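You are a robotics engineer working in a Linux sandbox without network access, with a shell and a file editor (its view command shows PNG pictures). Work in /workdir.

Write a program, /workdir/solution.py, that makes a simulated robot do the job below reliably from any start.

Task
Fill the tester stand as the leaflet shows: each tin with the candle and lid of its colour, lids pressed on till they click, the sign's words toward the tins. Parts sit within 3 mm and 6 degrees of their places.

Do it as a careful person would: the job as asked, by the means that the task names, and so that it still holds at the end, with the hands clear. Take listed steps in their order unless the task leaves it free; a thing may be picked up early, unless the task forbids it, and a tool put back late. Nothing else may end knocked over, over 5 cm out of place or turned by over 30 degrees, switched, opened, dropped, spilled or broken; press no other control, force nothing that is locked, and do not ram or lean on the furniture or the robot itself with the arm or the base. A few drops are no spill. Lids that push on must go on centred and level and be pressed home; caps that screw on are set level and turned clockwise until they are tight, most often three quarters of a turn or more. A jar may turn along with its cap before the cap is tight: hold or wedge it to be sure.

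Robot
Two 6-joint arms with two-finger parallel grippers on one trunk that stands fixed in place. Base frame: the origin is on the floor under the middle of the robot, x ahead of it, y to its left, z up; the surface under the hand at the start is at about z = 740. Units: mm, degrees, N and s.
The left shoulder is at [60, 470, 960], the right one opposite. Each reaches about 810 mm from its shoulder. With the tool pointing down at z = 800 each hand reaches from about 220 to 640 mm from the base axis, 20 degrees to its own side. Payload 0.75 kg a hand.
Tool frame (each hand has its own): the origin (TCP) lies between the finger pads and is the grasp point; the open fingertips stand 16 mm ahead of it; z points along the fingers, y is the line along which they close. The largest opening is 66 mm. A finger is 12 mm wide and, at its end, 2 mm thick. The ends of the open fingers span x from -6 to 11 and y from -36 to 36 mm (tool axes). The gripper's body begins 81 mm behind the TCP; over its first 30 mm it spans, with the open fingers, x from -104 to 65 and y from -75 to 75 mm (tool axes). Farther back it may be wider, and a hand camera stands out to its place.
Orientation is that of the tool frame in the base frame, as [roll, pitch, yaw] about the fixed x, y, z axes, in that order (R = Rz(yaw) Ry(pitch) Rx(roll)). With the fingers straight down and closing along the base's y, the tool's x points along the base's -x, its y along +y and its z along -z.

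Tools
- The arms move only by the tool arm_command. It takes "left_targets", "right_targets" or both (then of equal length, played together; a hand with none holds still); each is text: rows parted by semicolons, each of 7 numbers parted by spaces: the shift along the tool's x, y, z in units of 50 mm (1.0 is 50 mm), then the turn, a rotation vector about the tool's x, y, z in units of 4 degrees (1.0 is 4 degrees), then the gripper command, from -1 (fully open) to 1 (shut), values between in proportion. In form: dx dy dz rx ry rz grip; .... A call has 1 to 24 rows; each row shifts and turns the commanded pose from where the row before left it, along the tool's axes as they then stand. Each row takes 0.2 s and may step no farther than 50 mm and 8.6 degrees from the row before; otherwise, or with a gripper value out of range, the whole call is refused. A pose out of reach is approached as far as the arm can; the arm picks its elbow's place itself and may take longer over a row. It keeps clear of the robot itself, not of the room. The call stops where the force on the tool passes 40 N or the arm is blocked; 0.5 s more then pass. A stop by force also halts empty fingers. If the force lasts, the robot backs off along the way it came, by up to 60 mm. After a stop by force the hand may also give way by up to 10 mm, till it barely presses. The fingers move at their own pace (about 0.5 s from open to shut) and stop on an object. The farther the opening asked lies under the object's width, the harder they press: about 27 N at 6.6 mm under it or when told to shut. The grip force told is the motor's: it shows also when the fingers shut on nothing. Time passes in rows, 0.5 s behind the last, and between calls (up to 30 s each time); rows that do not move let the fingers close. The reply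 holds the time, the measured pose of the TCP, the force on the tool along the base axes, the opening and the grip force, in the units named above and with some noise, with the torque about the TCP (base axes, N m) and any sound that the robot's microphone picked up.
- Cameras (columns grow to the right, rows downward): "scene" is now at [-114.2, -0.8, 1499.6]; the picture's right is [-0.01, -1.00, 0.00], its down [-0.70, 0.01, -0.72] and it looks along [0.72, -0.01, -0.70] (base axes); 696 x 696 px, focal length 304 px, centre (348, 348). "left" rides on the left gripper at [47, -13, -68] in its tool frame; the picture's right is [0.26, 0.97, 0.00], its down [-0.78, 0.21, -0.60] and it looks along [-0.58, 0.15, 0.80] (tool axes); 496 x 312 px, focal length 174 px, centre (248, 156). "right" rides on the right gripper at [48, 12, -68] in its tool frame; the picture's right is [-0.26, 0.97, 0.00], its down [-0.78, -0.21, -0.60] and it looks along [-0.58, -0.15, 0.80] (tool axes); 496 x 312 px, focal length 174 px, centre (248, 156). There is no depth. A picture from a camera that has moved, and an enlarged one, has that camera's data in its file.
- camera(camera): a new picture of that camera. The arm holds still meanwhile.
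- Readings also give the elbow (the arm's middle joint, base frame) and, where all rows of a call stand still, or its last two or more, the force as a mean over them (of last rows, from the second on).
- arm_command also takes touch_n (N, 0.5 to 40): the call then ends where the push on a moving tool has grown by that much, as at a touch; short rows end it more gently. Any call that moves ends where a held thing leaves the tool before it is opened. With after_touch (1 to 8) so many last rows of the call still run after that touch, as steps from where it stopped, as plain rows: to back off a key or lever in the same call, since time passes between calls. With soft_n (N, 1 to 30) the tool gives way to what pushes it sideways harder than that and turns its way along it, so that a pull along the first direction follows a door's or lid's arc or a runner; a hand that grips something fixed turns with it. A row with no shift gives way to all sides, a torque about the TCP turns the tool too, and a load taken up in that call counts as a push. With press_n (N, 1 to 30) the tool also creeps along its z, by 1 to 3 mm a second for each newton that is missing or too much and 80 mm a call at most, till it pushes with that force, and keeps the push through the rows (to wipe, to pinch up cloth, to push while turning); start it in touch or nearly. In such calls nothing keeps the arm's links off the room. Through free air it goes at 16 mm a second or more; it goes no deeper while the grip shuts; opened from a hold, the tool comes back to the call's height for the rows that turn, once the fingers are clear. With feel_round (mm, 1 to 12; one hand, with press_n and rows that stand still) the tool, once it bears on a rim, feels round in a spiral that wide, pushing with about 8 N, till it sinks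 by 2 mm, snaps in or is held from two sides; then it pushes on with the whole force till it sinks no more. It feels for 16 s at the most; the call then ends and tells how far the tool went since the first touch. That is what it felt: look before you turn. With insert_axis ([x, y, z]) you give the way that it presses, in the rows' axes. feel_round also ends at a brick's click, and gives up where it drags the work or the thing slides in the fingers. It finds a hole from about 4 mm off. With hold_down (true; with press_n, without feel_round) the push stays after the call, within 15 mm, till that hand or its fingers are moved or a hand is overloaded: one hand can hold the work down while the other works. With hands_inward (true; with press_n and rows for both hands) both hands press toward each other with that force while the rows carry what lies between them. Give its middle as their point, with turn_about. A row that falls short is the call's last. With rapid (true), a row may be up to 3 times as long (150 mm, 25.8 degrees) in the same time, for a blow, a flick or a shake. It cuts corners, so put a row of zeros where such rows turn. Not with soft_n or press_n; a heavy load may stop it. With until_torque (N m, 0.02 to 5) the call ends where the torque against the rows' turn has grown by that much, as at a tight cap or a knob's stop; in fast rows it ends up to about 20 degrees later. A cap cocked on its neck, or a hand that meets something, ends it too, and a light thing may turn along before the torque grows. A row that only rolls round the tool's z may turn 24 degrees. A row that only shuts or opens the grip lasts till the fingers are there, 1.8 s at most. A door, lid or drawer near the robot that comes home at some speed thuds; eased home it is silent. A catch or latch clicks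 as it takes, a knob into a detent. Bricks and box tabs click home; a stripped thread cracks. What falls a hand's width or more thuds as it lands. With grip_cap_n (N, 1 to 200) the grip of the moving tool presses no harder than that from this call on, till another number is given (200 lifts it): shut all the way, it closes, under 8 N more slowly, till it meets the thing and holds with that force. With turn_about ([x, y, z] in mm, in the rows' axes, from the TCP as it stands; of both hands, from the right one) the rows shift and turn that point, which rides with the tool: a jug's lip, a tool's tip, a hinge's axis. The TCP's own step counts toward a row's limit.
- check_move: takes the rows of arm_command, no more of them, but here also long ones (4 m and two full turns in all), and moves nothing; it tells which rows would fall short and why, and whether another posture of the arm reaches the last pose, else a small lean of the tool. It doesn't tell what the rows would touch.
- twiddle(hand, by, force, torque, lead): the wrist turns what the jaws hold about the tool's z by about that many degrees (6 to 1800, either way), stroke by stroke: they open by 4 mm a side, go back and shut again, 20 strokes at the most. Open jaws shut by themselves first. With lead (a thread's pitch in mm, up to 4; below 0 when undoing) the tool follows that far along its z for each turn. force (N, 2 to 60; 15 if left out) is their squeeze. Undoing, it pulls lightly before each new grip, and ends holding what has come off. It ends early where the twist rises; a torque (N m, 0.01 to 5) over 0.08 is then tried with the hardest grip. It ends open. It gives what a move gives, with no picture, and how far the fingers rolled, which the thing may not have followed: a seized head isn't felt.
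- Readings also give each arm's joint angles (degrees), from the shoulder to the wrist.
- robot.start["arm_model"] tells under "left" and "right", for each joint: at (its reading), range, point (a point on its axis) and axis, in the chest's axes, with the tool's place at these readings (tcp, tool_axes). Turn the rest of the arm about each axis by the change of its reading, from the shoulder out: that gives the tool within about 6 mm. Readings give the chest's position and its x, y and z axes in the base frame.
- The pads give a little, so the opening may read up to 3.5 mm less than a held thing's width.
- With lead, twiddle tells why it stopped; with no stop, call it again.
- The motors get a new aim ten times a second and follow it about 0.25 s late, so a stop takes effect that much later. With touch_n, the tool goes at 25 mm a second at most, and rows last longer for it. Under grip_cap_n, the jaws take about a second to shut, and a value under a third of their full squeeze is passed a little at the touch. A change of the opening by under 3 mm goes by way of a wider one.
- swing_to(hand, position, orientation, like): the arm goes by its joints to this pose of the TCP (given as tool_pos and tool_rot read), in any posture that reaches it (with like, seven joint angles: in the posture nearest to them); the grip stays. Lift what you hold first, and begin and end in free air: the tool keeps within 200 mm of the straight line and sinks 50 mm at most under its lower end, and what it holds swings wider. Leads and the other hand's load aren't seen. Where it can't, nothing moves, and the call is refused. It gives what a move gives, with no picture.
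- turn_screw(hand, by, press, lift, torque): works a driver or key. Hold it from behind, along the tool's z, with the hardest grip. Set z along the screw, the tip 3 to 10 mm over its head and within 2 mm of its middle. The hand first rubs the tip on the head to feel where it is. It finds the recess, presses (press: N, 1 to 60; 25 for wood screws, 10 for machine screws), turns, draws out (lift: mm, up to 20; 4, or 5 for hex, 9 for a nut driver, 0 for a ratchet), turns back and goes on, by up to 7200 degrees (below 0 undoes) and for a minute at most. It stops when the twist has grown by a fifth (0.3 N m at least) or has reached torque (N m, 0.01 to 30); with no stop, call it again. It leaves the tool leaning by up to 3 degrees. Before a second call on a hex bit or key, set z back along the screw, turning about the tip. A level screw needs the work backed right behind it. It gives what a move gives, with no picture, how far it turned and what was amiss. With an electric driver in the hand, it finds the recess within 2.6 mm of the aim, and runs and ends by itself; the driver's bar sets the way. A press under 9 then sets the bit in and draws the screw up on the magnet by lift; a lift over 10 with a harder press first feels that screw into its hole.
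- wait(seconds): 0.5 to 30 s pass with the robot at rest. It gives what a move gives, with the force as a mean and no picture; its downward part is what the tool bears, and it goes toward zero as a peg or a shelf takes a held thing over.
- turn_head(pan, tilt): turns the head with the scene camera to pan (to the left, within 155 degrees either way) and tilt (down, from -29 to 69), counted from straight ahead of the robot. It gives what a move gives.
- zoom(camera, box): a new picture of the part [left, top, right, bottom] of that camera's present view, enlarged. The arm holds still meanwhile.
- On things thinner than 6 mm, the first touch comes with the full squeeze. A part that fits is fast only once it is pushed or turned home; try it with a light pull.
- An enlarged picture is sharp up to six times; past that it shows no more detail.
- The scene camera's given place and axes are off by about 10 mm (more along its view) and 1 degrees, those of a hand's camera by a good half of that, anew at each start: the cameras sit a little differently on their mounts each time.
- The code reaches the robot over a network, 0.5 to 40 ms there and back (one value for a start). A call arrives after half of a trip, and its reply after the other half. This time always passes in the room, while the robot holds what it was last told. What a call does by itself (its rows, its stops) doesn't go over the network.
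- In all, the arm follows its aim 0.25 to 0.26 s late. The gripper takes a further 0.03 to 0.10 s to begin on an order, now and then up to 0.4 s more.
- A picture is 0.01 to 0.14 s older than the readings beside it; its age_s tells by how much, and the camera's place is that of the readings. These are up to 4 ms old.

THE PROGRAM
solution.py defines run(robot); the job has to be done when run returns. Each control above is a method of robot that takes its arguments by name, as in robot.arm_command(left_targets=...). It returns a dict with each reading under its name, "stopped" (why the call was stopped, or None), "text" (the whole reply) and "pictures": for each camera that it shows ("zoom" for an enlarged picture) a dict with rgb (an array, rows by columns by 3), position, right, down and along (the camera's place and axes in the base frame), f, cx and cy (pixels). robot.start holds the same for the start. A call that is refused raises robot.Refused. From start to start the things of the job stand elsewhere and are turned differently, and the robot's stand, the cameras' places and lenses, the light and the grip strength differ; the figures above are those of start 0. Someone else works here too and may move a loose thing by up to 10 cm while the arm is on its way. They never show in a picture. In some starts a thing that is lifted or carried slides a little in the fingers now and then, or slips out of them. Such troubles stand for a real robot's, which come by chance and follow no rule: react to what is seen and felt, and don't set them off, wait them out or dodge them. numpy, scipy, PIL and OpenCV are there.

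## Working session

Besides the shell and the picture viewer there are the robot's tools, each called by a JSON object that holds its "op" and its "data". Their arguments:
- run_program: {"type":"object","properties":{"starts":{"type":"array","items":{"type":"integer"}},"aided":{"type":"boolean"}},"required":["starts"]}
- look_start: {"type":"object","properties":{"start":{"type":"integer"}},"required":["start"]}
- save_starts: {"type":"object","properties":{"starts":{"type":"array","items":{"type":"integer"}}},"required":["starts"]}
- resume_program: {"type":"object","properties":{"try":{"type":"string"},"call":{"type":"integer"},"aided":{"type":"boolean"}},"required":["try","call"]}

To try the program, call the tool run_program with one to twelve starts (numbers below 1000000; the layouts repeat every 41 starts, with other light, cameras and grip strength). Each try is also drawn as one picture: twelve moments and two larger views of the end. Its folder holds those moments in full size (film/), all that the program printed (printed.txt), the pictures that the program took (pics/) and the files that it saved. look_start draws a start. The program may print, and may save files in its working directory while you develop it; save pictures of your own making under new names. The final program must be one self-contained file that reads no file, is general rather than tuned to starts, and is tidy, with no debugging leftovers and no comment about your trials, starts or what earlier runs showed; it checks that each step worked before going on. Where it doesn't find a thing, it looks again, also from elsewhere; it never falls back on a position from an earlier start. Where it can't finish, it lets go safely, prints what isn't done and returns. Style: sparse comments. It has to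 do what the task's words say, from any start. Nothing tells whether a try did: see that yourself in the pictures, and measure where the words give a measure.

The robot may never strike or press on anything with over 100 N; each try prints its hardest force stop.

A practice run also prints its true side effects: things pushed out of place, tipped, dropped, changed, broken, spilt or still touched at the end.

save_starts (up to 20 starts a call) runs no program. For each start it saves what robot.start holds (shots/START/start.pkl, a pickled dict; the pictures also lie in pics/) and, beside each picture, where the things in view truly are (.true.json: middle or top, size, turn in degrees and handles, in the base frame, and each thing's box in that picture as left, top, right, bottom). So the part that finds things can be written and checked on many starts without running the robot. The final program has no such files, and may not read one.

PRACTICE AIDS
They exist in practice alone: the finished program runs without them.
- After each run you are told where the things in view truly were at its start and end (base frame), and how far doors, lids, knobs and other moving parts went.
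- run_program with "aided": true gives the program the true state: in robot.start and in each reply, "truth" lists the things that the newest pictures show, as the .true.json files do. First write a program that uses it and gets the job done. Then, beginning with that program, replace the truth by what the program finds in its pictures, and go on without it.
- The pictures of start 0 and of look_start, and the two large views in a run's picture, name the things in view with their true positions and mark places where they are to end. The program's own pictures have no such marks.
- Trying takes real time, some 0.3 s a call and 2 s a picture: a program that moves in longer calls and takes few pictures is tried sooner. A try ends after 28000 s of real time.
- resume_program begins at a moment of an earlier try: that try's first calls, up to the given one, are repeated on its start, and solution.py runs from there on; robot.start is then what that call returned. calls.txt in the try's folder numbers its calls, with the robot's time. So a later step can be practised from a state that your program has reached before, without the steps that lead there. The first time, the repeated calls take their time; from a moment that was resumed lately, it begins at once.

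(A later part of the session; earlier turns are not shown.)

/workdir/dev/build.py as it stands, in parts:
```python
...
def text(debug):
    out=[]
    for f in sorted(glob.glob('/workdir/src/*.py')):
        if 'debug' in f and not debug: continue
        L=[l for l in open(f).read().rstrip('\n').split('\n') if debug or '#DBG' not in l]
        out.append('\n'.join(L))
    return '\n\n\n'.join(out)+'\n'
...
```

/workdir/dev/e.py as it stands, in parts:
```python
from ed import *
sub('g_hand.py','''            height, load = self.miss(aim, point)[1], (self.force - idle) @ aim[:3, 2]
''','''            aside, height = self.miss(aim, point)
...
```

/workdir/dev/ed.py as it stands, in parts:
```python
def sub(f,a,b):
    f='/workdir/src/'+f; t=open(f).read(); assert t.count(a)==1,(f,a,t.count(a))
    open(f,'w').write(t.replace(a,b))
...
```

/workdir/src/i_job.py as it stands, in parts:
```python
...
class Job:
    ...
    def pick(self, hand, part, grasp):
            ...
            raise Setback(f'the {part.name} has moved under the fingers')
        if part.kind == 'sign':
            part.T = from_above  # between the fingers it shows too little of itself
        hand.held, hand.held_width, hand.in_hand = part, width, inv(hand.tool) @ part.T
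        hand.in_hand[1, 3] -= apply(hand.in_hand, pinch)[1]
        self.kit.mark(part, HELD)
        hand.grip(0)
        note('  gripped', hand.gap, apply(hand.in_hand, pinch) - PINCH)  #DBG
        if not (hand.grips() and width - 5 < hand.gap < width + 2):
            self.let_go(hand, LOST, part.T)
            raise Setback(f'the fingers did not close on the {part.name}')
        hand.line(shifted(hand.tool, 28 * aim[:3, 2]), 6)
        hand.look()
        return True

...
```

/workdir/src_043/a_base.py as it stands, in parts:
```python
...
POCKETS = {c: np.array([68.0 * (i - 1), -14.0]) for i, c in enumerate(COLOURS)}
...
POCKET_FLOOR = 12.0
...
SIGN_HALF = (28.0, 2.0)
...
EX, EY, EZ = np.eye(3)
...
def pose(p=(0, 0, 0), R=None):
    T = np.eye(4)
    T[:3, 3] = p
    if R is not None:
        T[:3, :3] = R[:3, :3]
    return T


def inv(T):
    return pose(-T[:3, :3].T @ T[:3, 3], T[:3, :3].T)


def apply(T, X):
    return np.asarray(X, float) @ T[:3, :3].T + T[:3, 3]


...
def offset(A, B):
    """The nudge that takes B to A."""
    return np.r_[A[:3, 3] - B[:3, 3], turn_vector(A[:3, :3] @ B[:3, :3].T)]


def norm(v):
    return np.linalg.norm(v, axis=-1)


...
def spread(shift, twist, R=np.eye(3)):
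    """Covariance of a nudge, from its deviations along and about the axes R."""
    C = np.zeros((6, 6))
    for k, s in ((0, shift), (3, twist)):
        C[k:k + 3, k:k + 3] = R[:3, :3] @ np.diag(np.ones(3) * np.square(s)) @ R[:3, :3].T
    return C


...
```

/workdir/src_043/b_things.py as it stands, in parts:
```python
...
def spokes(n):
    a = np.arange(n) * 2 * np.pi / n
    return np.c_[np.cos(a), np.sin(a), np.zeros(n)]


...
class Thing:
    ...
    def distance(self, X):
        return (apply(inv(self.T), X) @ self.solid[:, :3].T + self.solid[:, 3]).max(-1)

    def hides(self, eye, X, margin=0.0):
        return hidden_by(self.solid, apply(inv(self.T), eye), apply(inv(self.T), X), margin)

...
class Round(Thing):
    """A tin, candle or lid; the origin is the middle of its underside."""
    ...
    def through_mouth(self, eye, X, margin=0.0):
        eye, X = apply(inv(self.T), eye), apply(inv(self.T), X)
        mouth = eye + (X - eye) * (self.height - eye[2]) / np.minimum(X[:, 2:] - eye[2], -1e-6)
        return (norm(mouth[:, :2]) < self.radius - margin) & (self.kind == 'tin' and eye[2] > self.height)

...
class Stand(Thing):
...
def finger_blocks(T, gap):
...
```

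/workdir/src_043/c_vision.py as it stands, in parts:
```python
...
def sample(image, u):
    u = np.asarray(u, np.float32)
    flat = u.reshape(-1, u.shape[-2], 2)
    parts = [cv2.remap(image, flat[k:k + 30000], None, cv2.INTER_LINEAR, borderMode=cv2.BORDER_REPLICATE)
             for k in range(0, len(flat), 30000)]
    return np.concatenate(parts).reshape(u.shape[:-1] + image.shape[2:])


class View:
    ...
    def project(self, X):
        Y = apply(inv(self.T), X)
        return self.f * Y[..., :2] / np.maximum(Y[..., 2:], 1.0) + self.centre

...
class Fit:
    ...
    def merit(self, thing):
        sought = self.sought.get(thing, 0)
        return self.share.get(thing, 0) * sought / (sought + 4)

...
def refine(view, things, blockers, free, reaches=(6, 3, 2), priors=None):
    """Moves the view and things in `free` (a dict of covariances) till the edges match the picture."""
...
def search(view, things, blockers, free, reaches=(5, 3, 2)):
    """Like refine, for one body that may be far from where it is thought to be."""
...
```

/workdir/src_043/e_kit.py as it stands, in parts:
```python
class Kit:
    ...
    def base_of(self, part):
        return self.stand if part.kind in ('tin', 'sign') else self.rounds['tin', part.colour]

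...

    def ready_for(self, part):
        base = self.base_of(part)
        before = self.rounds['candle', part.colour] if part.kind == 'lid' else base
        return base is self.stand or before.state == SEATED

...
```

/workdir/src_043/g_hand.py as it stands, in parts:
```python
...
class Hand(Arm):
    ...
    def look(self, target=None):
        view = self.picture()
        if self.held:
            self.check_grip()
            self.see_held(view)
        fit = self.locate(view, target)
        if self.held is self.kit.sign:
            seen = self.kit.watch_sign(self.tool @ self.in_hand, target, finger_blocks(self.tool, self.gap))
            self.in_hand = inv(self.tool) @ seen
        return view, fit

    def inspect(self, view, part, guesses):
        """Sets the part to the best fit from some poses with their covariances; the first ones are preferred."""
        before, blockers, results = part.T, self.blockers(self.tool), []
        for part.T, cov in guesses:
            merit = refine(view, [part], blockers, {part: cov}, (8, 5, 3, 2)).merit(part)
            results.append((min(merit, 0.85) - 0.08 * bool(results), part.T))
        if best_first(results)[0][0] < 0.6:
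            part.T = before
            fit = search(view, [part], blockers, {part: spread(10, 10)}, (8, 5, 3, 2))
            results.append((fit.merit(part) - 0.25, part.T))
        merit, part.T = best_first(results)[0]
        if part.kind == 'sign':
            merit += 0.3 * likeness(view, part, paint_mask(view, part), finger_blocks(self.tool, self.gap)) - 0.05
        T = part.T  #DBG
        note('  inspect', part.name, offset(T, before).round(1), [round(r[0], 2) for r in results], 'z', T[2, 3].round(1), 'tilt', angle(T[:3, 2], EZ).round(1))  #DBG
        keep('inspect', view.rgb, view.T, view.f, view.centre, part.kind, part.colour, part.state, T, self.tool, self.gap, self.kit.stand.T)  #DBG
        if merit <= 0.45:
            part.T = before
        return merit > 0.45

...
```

```bash
cd /workdir/dev; cat > t51.py <<'E'
import sys,glob,pickle,numpy as np,build,os
os.chdir('/tmp')
exec(build.text(True))
def recs(f):
    with open(f,'rb') as h:
        while True:
            try: yield pickle.load(h)
            except EOFError: return
out={'tin':[],'candle':[]}
for f in sorted(sum([glob.glob(f'/workdir/runs/{r}_start*/inspect.pkl') for r in sys.argv[1:]],[])):
    for call,rgb,T,fo,c,kind,col,state,T2,tool,gap,st in recs(f):
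        if kind not in out or state!='seated': continue
        v=View(dict(rgb=rgb,right=T[:3,0],down=T[:3,1],along=T[:3,2],position=T[:3,3],f=fo,cx=c[0]+.5,cy=c[1]+.5))
        stand=Stand(st); tin=Round('tin',col,pose()); tin.carrier=stand; tin.T=st@pose([*POCKETS[col],POCKET_FLOOR])
        p=Round('candle',col,pose()); p.carrier=tin; place=tin.T@pose(3*EZ)
        bl=[stand,tin,p]+finger_blocks(tool,gap)
        r=[]
        for cov in (spread([1.5,1.5,.2],.1),spread(3,[4,4,1])):
            p.T=place
            fit=refine(v,[p],bl,{p:cov},(8,5,3,2))
            r+= [fit.merit(p), fit.sought.get(p,0), *offset(p.T,place)[:3]]
        p.T=place
        X=apply(place,np.vstack([rr*spokes(24)+24*EZ for rr in (8,14,20)]))
        eye=v.T[:3,3]
        ok=tin.through_mouth(eye,X,3)&~np.any([b.hides(eye,X,1.5) for b in bl[3:]],0)
        paint=sample(v.masks[p.material],v.project(X[ok])).mean()
        pure=sample(v.pure[p.material].astype(np.float32),v.project(X[ok])).mean()
        val=sample(v.value,v.project(X[ok])).mean(); sat=sample(v.sat,v.project(X[ok])).mean()
        out[kind].append((max(r[0],r[5]-.08),f.split('/')[-2],call,col,np.round(r,2).tolist(),round(paint,2),round(pure,2),round(val),round(sat,2),ok.sum()))
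pickle.dump(out,open('/tmp/t51.pkl','wb'))
for k in out:
    L=sorted(out[k],reverse=k=='tin'); print(k,len(L))
    for x in L[:12]: print(*x[1:])
    print('paint',np.percentile([x[5] for x in L],[0,5,50,95,100]),'pure',np.percentile([x[6] for x in L],[0,5,50,95,100]))
E
python3 t51.py 036 037 039 043
```

```text
tin 112
036_start50 41 pink [0.0, 23.0, -0.11, 0.17, -0.0, 0.35, 13.0, -1.84, -0.4, -5.22] 0.0 0.0 81 0.5 27
039_start91 39 pink [0.03, 29.0, -0.39, 0.54, -0.02, 0.0, 21.0, -0.02, 0.01, -0.05] 0.0 0.0 88 0.56 31
043_start97 102 pink [0.0, 37.0, -0.13, -0.14, -0.0, 0.0, 26.0, 0.42, 0.36, -0.14] 0.0 0.0 126 0.28 67
043_start97 73 purple [0.0, 36.0, -0.0, -0.13, 0.0, 0.0, 22.0, 0.49, -0.09, 0.48] 0.0 0.0 96 0.3 66
043_start97 43 green [0.0, 31.0, -0.03, -0.03, 0.0, 0.0, 31.0, -0.12, -0.11, -0.07] 0.0 0.0 83 0.38 64
043_start92 98 pink [0.0, 34.0, 0.17, 0.07, 0.0, 0.0, 29.0, 0.31, 0.15, 0.3] 0.0 0.0 86 0.29 65
043_start92 69 green [0.0, 29.0, -0.04, -0.05, 0.0, 0.0, 29.0, -0.23, -0.26, 0.21] 0.0 0.0 75 0.57 56
043_start92 40 purple [0.0, 31.0, -0.03, -0.05, -0.0, 0.0, 31.0, 0.08, 0.21, -0.02] 0.0 0.0 68 0.41 63
043_start88 112 green [0.0, 33.0, -0.03, -0.01, -0.0, 0.0, 33.0, -0.07, 0.0, -0.1] 0.0 0.0 79 0.37 63
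043_start88 79 purple [0.0, 36.0, 0.02, -0.03, 0.0, 0.0, 35.0, 0.05, -0.06, -0.02] 0.0 0.0 83 0.43 63
043_start88 42 pink [0.0, 32.0, -0.02, -0.05, 0.0, 0.0, 31.0, 0.01, -0.01, 0.02] 0.0 0.0 78 0.5 58
043_start87 106 green [0.0, 40.0, -0.15, 0.18, 0.0, 0.0, 40.0, -0.17, 0.31, 0.01] 0.0 0.0 87 0.29 67
paint [0. 0. 0. 0. 0.] pure [0. 0. 0. 0. 0.]
candle 110
043_start88 195 purple [0.21, 34.0, -0.13, -0.21, -0.0, 0.47, 13.0, 1.62, 0.15, 1.06] 1.0 1.0 176 0.17 63
043_start88 202 purple [0.05, 17.0, 0.1, -0.23, -0.0, 0.53, 13.0, 1.79, 0.35, 2.09] 0.99 0.97 167 0.29 62
043_start92 151 green [0.58, 8.0, 0.11, -0.09, 0.02, 0.62, 9.0, 0.1, 0.25, 1.09] 1.0 1.0 151 0.28 62
037_start70 147 purple [0.61, 19.0, 0.83, -0.24, 0.03, 0.64, 24.0, 0.68, -0.25, 1.01] 1.0 1.0 137 0.27 67
036_start50 183 green [0.65, 22.0, 1.23, -0.99, 0.02, 0.63, 26.0, 0.47, -0.57, 1.16] 1.0 1.0 184 0.28 69
039_start89 185 pink [0.61, 37.0, 0.69, -0.92, 0.03, 0.74, 34.0, 0.1, -0.77, 1.39] 1.0 1.0 204 0.32 72
043_start97 128 green [0.62, 12.0, 0.36, -0.16, 0.03, 0.74, 15.0, 0.6, -0.29, 1.24] 1.0 1.0 184 0.27 65
039_start67 225 green [0.67, 17.0, 0.87, -0.66, 0.04, 0.76, 17.0, 0.65, -0.5, 1.03] 1.0 1.0 167 0.28 66
039_start93 163 purple [0.67, 17.0, 0.6, -1.06, 0.03, 0.76, 17.0, 0.53, -0.76, 0.48] 1.0 1.0 185 0.22 65
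037_start102 195 pink [0.68, 15.0, 1.32, -0.94, 0.03, 0.75, 16.0, 1.16, -0.6, 1.1] 1.0 1.0 237 0.32 64
043_start88 166 purple [0.53, 11.0, 0.38, 0.06, 0.02, 0.78, 14.0, 1.18, -0.6, 0.82] 1.0 1.0 167 0.28 63
036_start70 131 pink [0.64, 43.0, 1.13, -0.93, 0.05, 0.78, 47.0, 0.44, -0.09, 1.52] 1.0 1.0 194 0.34 72
paint [0.98 1.   1.   1.   1.  ] pure [0.97 1.   1.   1.   1.  ]
```

```bash
cd /workdir; python3 - <<'E'
import glob,re,collections,numpy as np
d=collections.defaultdict(list)
for f in sorted(glob.glob('runs/0[34]*/printed.txt')):
    kind=None
    for l in open(f):
        m=re.search(r'PICK (\w+ )?(tin|candle|lid|sign)',l)
        if m: kind=m[2]
        m=re.search(r'gripped ([\d.]+)',l)
        if m:
            g=float(m[1]); d[kind+('E' if kind=='sign' and g>20 else '')].append(g)
for k,v in d.items(): print(k,len(v),np.sort(v)[:6],np.median(v),np.sort(v)[-8:])
E
ls runs/043_start88; cat src/y_debug.py | head -40
```

```text
calls.txt
drive.pkl
film
film.png
held.pkl
inspect.pkl
out.txt
pics
printed.txt
solution.py
v0005_s.jpg
v0011_l.jpg
v0012_s.jpg
v0015_l.jpg
v0017_l.jpg
v0022_l.jpg
v0025_l.jpg
v0028_l.jpg
v0030_l.jpg
v0042_l.jpg
v0043_s.jpg
v0051_r.jpg
v0052_s.jpg
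v0054_r.jpg
v0056_r.jpg
v0060_r.jpg
v0063_r.jpg
v0065_r.jpg
v0067_r.jpg
v0079_r.jpg
v0080_s.jpg
v0084_l.jpg
v0084_lx.jpg
v0086_l.jpg
v0091_l.jpg
v0094_l.jpg
v0096_l.jpg
v0098_l.jpg
v0112_l.jpg
v0113_s.jpg
v0116_l.jpg
v0118_l.jpg
v0124_l.jpg
v0127_l.jpg
v0127_lx.jpg
v0130_l.jpg
v0130_lx.jpg
v0132_l.jpg
v0132_lx.jpg
v0141_l.jpg
v0142_s.jpg
v0144_l.jpg
v0146_l.jpg
v0150_l.jpg
v0153_l.jpg
v0155_l.jpg
v0157_l.jpg
v0166_l.jpg
v0167_s.jpg
v0169_l.jpg
v0171_l.jpg
v0176_l.jpg
v0179_l.jpg
v0179_lx.jpg
v0181_l.jpg
v0181_lx.jpg
v0183_l.jpg
v0183_lx.jpg
v0195_l.jpg
v0195_lx.jpg
v0196_s.jpg
v0199_s.jpg
v0202_r.jpg
v0202_rx.jpg
v0203_s.jpg
v0207_l.jpg
v0209_l.jpg
v0215_l.jpg
v0218_l.jpg
v0220_l.jpg
v0220_lx.jpg
v0222_l.jpg
v0222_lx.jpg
v0231_l.jpg
v0231_lx.jpg
v0232_s.jpg
v0234_l.jpg
v0235_s.jpg
v0238_l.jpg
v0240_l.jpg
v0244_l.jpg
v0247_l.jpg
v0249_l.jpg
v0249_lx.jpg
v0251_l.jpg
v0251_lx.jpg
v0260_l.jpg
v0260_lx.jpg
v0261_s.jpg
v0266_r.jpg
v0268_r.jpg
v0272_r.jpg
v0275_r.jpg
v0278_r.jpg
v0278_rx.jpg
v0280_r.jpg
v0280_rx.jpg
v0289_r.jpg
v0290_s.jpg
v0292_r.jpg
v0294_r.jpg
v0299_r.jpg
v0302_r.jpg
v0304_r.jpg
v0306_r.jpg
v0317_r.jpg
v0318_s.jpg
v0320_r.jpg
v0322_r.jpg
v0328_r.jpg
v0331_r.jpg
v0332_w.jpg
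v0334_r.jpg
v0335_w.jpg
v0337_r.jpg
v0338_w.jpg
v0352_r.jpg
v0355_s.jpg
v0356_end.jpg
import pickle, time, os, sys
np.set_printoptions(suppress=True, precision=2, linewidth=220)
_OUT = []
_print = print
_CALLS = [0]
_T0 = time.time()


def note(*a):
    if not _OUT:
        _OUT.append(open('out.txt', 'w'))
    _print(f'[{_CALLS[0]}]', *a, file=_OUT[0], flush=True)


class Counted:
    def __init__(self, robot):
        self.robot, self.start, self.Refused = robot, robot.start, robot.Refused

    def __getattr__(self, name):
        def call(**k):
            _CALLS[0] += 1
            return getattr(self.robot, name)(**k)
        return call


def trace_call(arm, rows):
    r = arm.reply
    extra = {k: v for k, v in r.items() if v and not k.startswith(('left', 'right', 'chest', 'head', 'clock', 'text', 'pictures', 'truth'))}
    if extra:
        note('  !!', extra)


def trace_follow(arm, T, way):
    note('     mv', arm.side[0], apply(arm.tool, PINCH).round(1), 'err', offset(arm.tool, T).round(1), 'F', arm.force.round(), 'gap', arm.gap,
         ''.join('-+.'[w] for w in way), 'lag', (arm.command - arm.joints), 'q', arm.joints.round())


def trace_picture(view, fits, tag, **data):
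    k = 2 if view.size[0] < 600 else 1
    im = cv2.resize(view.rgb, None, fx=k, fy=k, interpolation=cv2.INTER_CUBIC)
```

```bash
cd /workdir; python3 - <<'E'
import glob,re,collections,numpy as np
d=collections.defaultdict(list)
for f in sorted(glob.glob('runs/0[34]*/out.txt')):
    kind=None
    for l in open(f):
        m=re.search(r'PICK (\w+ )?(tin|candle|lid|sign)',l)
        if m: kind=m[2]
        m=re.search(r'gripped ([\d.]+)',l)
        if m:
            g=float(m[1]); d[kind+('E' if kind=='sign' and g>20 else '')].append(g)
for k,v in d.items(): print(k,len(v),np.sort(v)[:6],np.median(v),np.sort(v)[-8:])
E
for d in runs/043* runs/039*; do echo $d $(ls $d/*x.jpg 2>/dev/null| wc -l); done; grep -E "look" runs/043_start88/out.txt | sed -n 25,75p | cut -c1-170
```

```text
tin 165 [49.8 49.8 50.  50.  50.  50. ] 50.6 [51.  51.  51.  51.  51.  51.1 51.2 51.4]
candle 168 [44.7 44.7 44.9 44.9 45.  45. ] 45.4 [45.9 45.9 46.  46.  46.  46.1 46.2 48.5]
lid 158 [54.8 54.9 54.9 54.9 55.  55. ] 55.6 [56.1 56.2 56.2 56.2 56.2 56.2 56.2 56.3]
sign 71 [2.4 2.6 2.7 2.7 2.7 2.7] 2.9 [3.1 3.1 3.1 3.1 3.2 3.2 3.2 3.3]
signE 10 [54.7 54.7 54.8 54.8 54.9 54.9] 54.9 [54.8 54.8 54.9 54.9 55.1 55.1 55.1 55.2]
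runs/043_start105 6
runs/043_start106 4
runs/043_start110 3
runs/043_start86 4
runs/043_start87 6
runs/043_start88 17
runs/043_start92 11
runs/043_start97 4
runs/039_start102 6
runs/039_start67 3
runs/039_start70 9
runs/039_start82 3
runs/039_start83 6
runs/039_start85 4
runs/039_start87 10
runs/039_start89 2
runs/039_start91 2
runs/039_start93 1
[94]   look l [ 0.5 -0.4  0.  -0.  -0.   0.2] 66 0.93
[96]   look l [-1.7  2.2 -2.8  0.1 -0.6  0.2] 566 0.91 stand [-1.9 -1.   0.  -0.   0.  -0.1] 333 0.92
[98]   look l [-0.1  0.2 -0.  -0.1 -0.2  0. ] 480 0.92 stand [-0.5 -0.1  0.   0.   0.  -0. ] 324 0.95
[112]   look l [-0.6 -0.5 -0.   0.  -0.  -0.1] 634 0.93 stand [-0.4  0.4  0.  -0.   0.  -0.5] 309 0.97
[116]   look l [-0.2  2.5 -3.5  0.   0.7  0.3] 335 0.8 pink candle [ 0.7 -0.2  0.   0.  -0.   0. ] 118 0.98
[118]   look l [-0.1  0.9 -0.4 -0.1  0.   0. ] 284 0.8 pink candle [-0.5  0.4  0.   0.  -0.  -0. ] 119 0.98
[124]   look l [ 0.5  0.2  0.2 -0.1 -0.2  0.1] 263 0.85 pink candle [-0.  -0.1  0.   0.  -0.  -0. ] 104 0.84
[127]   look l [-0.2  0.  -0.2 -0.   0.  -0.1] 120 0.71
[127]   relook l [-2.6  3.7  1.5 -0.3  0.2 -0.9] 123 0.76
[130]   look l [-0.8  0.9  2.5 -0.  -0.  -0.3] 298 0.76 stand [ 0.2  0.2 -0.   0.   0.  -0. ] 152 0.96
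[130]   relook l [-0.5  0.2  3.7  0.4  0.5 -0.1] 349 0.87 stand [ 1.  -0.2 -0.  -0.  -0.   0.4] 153 0.97
[132]   look l [-0.2  0.3  0.4 -0.2  0.  -0.1] 319 0.76 stand [ 0.1  0.  -0.   0.   0.   0.2] 161 0.95
[132]   relook l [-0.5 -0.4  1.1  0.2  0.2  0.3] 345 0.82 stand [ 0.3 -0.2 -0.  -0.   0.   0.3] 165 0.96
[141]   look l [-0.3  0.1  1.1  0.4  0.3  0.2] 394 0.9 stand [ 0.6  0.2 -0.  -0.  -0.   0.1] 167 0.98
[144]   look l [ 1.4  0.1 -0.5 -0.1  0.1  0.3] 240 0.95 purple candle [ 0.2 -0.   0.   0.  -0.  -0. ] 107 0.91
[146]   look l [0.4 0.3 0.2 0.  0.  0.1] 232 0.94 purple candle [ 0.3  0.1  0.   0.  -0.  -0. ] 112 0.93
[150]   look l [-0.3  0.5 -0.  -0.1  0.1 -0. ] 186 0.93 purple candle [ 0.1  0.2  0.   0.  -0.   0. ] 113 0.92
[153]   look l [ 0.1 -0.7  0.3  0.1 -0.1 -0. ] 150 0.96
[155]   look l [-0.9 -0.1 -1.1  0.1 -0.2 -0.1] 472 0.88 stand [-0.1 -0.1  0.  -0.   0.  -0.1] 203 0.93
[157]   look l [-0.6 -0.   0.2 -0.  -0.1 -0. ] 443 0.85 stand [-0.5 -0.1 -0.  -0.   0.  -0.1] 221 0.93
[166]   look l [-0.1 -0.1  0.2  0.1  0.1 -0.1] 516 0.82 stand [ 0.1 -0.1  0.  -0.  -0.   0. ] 232 0.94
[169]   look l [ 0.5 -0.1 -0.1 -0.   0.1  0.1] 562 0.91 purple candle [-0.3  0.   0.4 -0.2  0.2  0. ] 108 0.88
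[171]   look l [-0.2  0.1  0.1 -0.  -0.1 -0. ] 553 0.89 purple candle [ 0.  -0.  -2.3 -0.7 -1.   0. ] 111 0.92
[176]   look l [-0.2  0.2 -0.2  0.1 -0.1  0.1] 515 0.91 purple candle [ 0.2 -0.5 -2.1 -0.4 -0.7 -0. ] 104 0.92
[179]   look l [-0.1 -0.   0.3 -0.1  0.  -0.1] 395 0.79
[179]   relook l [-0.1  0.3  0.3 -0.1  0.  -0.2] 408 0.8
[181]   look l [ 0.7 -0.2 -0.  -0.   0.1 -0. ] 412 0.79 stand [ 0.3 -0.3  0.  -0.  -0.   0.2] 174 0.9
[181]   relook l [ 1.3 -0.2  0.   0.   0.3 -0.1] 416 0.79 stand [ 0.7 -0.3  0.  -0.  -0.   0.2] 175 0.91
[183]   look l [-0.   0.2 -0.3  0.   0.1  0. ] 418 0.79 stand [-0.  -0.3  0.   0.  -0.  -0. ] 201 0.94
[183]   relook l [ 0.1  1.1 -0.3 -0.   0.1 -0. ] 426 0.8 stand [ 0.1  0.6  0.   0.  -0.  -0. ] 203 0.95
[195]   look l [ 0.1 -0.1  0.4  0.1  0.  -0.1] 473 0.75 stand [ 0.4  0.4  0.  -0.  -0.   0.1] 182 0.81
[195]   relook l [ 0.3 -0.1  0.4  0.1  0.1 -0.1] 478 0.75 stand [ 0.5  0.3  0.  -0.  -0.   0.1] 185 0.82
[202]   look r [ 0.4 -0.5  0.2  0.   0.2 -0. ] 344 0.77 stand [ 1.1 -0.  -0.  -0.  -0.  -0.2] 140 0.9
[202]   relook r [ 1.1 -1.5  0.4  0.1  0.4  0.1] 347 0.77 stand [ 1.7 -0.6 -0.  -0.  -0.   0. ] 138 0.9
[207]   look l [ 0.5  1.   0.3 -0.2  0.1  0.2] 349 0.95 green candle [ 0.3  0.   0.  -0.  -0.  -0. ] 114 0.99
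[209]   look l [ 0.1  0.4  0.  -0.   0.1  0.1] 288 0.98 green candle [ 0.5  0.1  0.  -0.  -0.  -0. ] 114 0.97
[215]   look l [ 0.8  0.3 -0.3  0.1 -0.   0.1] 184 0.99 green candle [ 0.5 -0.   0.  -0.  -0.   0. ] 122 0.98
[218]   look l [-1.1 -0.4  0.9 -0.2  0.  -0.1] 203 0.98
[220]   look l [-0.3 -0.4 -2.1 -0.  -0.3 -0.3] 492 0.78 stand [-1.4  0.2  0.  -0.   0.   0. ] 230 0.94
[220]   relook l [-0.2 -1.2 -2.4 -0.  -0.5 -0.5] 486 0.8 stand [-1.  -0.8  0.  -0.   0.  -0.2] 232 0.95
[222]   look l [-0.3 -0.5 -0.3  0.  -0.2 -0.1] 495 0.78 stand [ 0.1 -0.4  0.  -0.   0.  -0.2] 267 0.92
[222]   relook l [-0.2 -2.4 -0.6 -0.  -0.5 -0.4] 482 0.77 stand [ 0.6 -2.6  0.  -0.   0.  -0.6] 256 0.91
[231]   look l [-0.  -0.2  0.2  0.1  0.  -0.1] 576 0.78 stand [ 0.3 -0.1  0.  -0.   0.   0. ] 274 0.95
[231]   relook l [ 0.2 -0.4  0.2  0.1  0.  -0.2] 571 0.78 stand [ 0.5 -0.4  0.  -0.   0.  -0. ] 272 0.95
[234]   look l [-0.5  1.1 -0.8  0.   0.2  0.3] 321 0.82 pink lid [-2.  -0.2  0.  -0.   0.   0. ] 50 0.54
[238]   look l [ 1.1 -0.   0.2  0.3  0.3  0.2] 229 0.99 pink lid [-1.2  0.7 -0.4  1.1 -0.3  0. ] 87 0.98
[240]   look l [ 0.4 -0.3 -0.1  0.1 -0.1 -0. ] 200 0.99 pink lid [ 0.1 -0.3  0.1  0.4 -0.   0. ] 87 0.99
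[244]   look l [-0.1 -0.2  0.3  0.2 -0.  -0. ] 200 1.0 pink lid [-0.1 -0.4  0.4  0.   0.1 -0. ] 89 0.99
[247]   look l [-0.6  0.3  0.5 -0.1  0.   0. ] 102 0.88
[249]   look l [ 0.2 -0.   1.5  0.  -0.1 -0. ] 260 0.57 stand [ 0.2  0.7 -0.  -0.   0.   0.4] 114 0.82
[249]   relook l [ 0.  -0.7  1.6  0.  -0.1 -0.1] 268 0.58 stand [ 0.   0.1 -0.  -0.   0.   0.3] 111 0.81
```

```bash
cd /workdir/dev; python3 - <<'E'
from ed import *
sub('g_hand.py',"""            results.append((fit.merit(part) - 0.25, part.T))
        merit, part.T""","""            if not self.kit.cuts_tin(part):
                results.append((fit.merit(part) - 0.25, part.T))
        merit, part.T""")
sub('g_hand.py',"        if self.held is self.kit.sign:\n","        if self.held is self.kit.sign and self.held_width < SIGN_HALF[0]:\n")
sub('e_kit.py',"""    def ready_for(self, part):""","""    def cuts_tin(self, part):
        \"\"\"Whether a candle would reach through the wall of its tin, whose rim looks much like it.\"\"\"
        tin = self.base_of(part)
        return part.kind == 'candle' and tin.distance(part.middle) < 3 and norm(apply(inv(tin.T), part.middle)[:2]) > 4

    def ready_for(self, part):""")
sub('i_job.py',"hand.gap < width + 2)","hand.gap < width + 0.5)")
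E
python3 build.py; cat build.py; cat st.py
```

```text
1996 lines
import glob,sys
def text(debug):
    out=[]
    for f in sorted(glob.glob('/workdir/src/*.py')):
        if 'debug' in f and not debug: continue
        L=[l for l in open(f).read().rstrip('\n').split('\n') if debug or '#DBG' not in l]
        out.append('\n'.join(L))
    return '\n\n\n'.join(out)+'\n'
if __name__=='__main__':
    t=text('final' not in sys.argv)
    for a in sys.argv[1:]:
        if a.endswith('.py'): t+='\n\n'+open(a).read()
    open('/workdir/solution.py','w').write(t); compile(t,'s','exec'); print(len(t.split('\n')),'lines')
import sys,glob,re
for d in sorted(glob.glob(f'/workdir/runs/{sys.argv[1]}*'),key=lambda s:int(s.split('start')[1])):
    out=[]; chk=[]; like=[]
    for l in open(d+'/out.txt'):
        l=l.replace('np.float64','')
        m=re.match(r'\[(\d+)\] +(\S+)(.*)',l)
        if not m: continue
        n,k,t=m.groups(); G=[[float(v) for v in re.findall(r'-?\d+\.?\d*',g)] for g in re.findall(r'\[(.*?)\]',t)]
        f=lambda g:' '.join('%g'%v for v in g)
        if k in('SETBACK','RESYNC','BLOCKED','PRESS','SCOUT','gone','FLIP','NOTE','TUMBLED'): out.append(f'{n} {k}{t[:60]}')
        if k=='found' and int(n)>4: out.append(f'{n} found{t}')
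        if k=='PUT' and 'False' in t: out.append(f'{n} relay{t[:-6]}')
        if k=='felt': out.append(f'{n} felt %.1f %.1f h%.1f'%(*G[0][:2],float(t.split()[-1])))
        if k=='held' and (max(G[1])<0.5 or max(map(abs,G[0]))>2.5): out.append(f'{n} held[{f(G[0])}]{max(G[1])}')
        if k=='inspect' and max(G[1])<0.55: out.append(f'{n} inspect{t.split("[")[0]}{max(G[1])}')
        if k=='look' and float(t.split(']')[1].split()[1])<0.55: out.append(f'{n} look {t.split("]")[1].split()[:2]}')
        if k=='CHECK':
            chk.append(G[0])
            if 'False' in t or G[0][0]>2 or abs(G[0][1])>(4 if 'candle' in t else 1.3) or G[0][2]>3: out.append(f'{n} CHECK{t}')
        if k=='like': like+=[float(v) for v in t.split() if float(v)>=0]
    o=[]
    for x in out:
        if not o or o[-1].split(' ',1)[1]!=x.split(' ',1)[1]: o.append(x)
    print(d.split('/')[-1],n,'calls; like',sorted(like)[:3],'|',re.sub(' +',' ','; '.join(o[:int(sys.argv[2]) if sys.argv[2:] else 25])))
```

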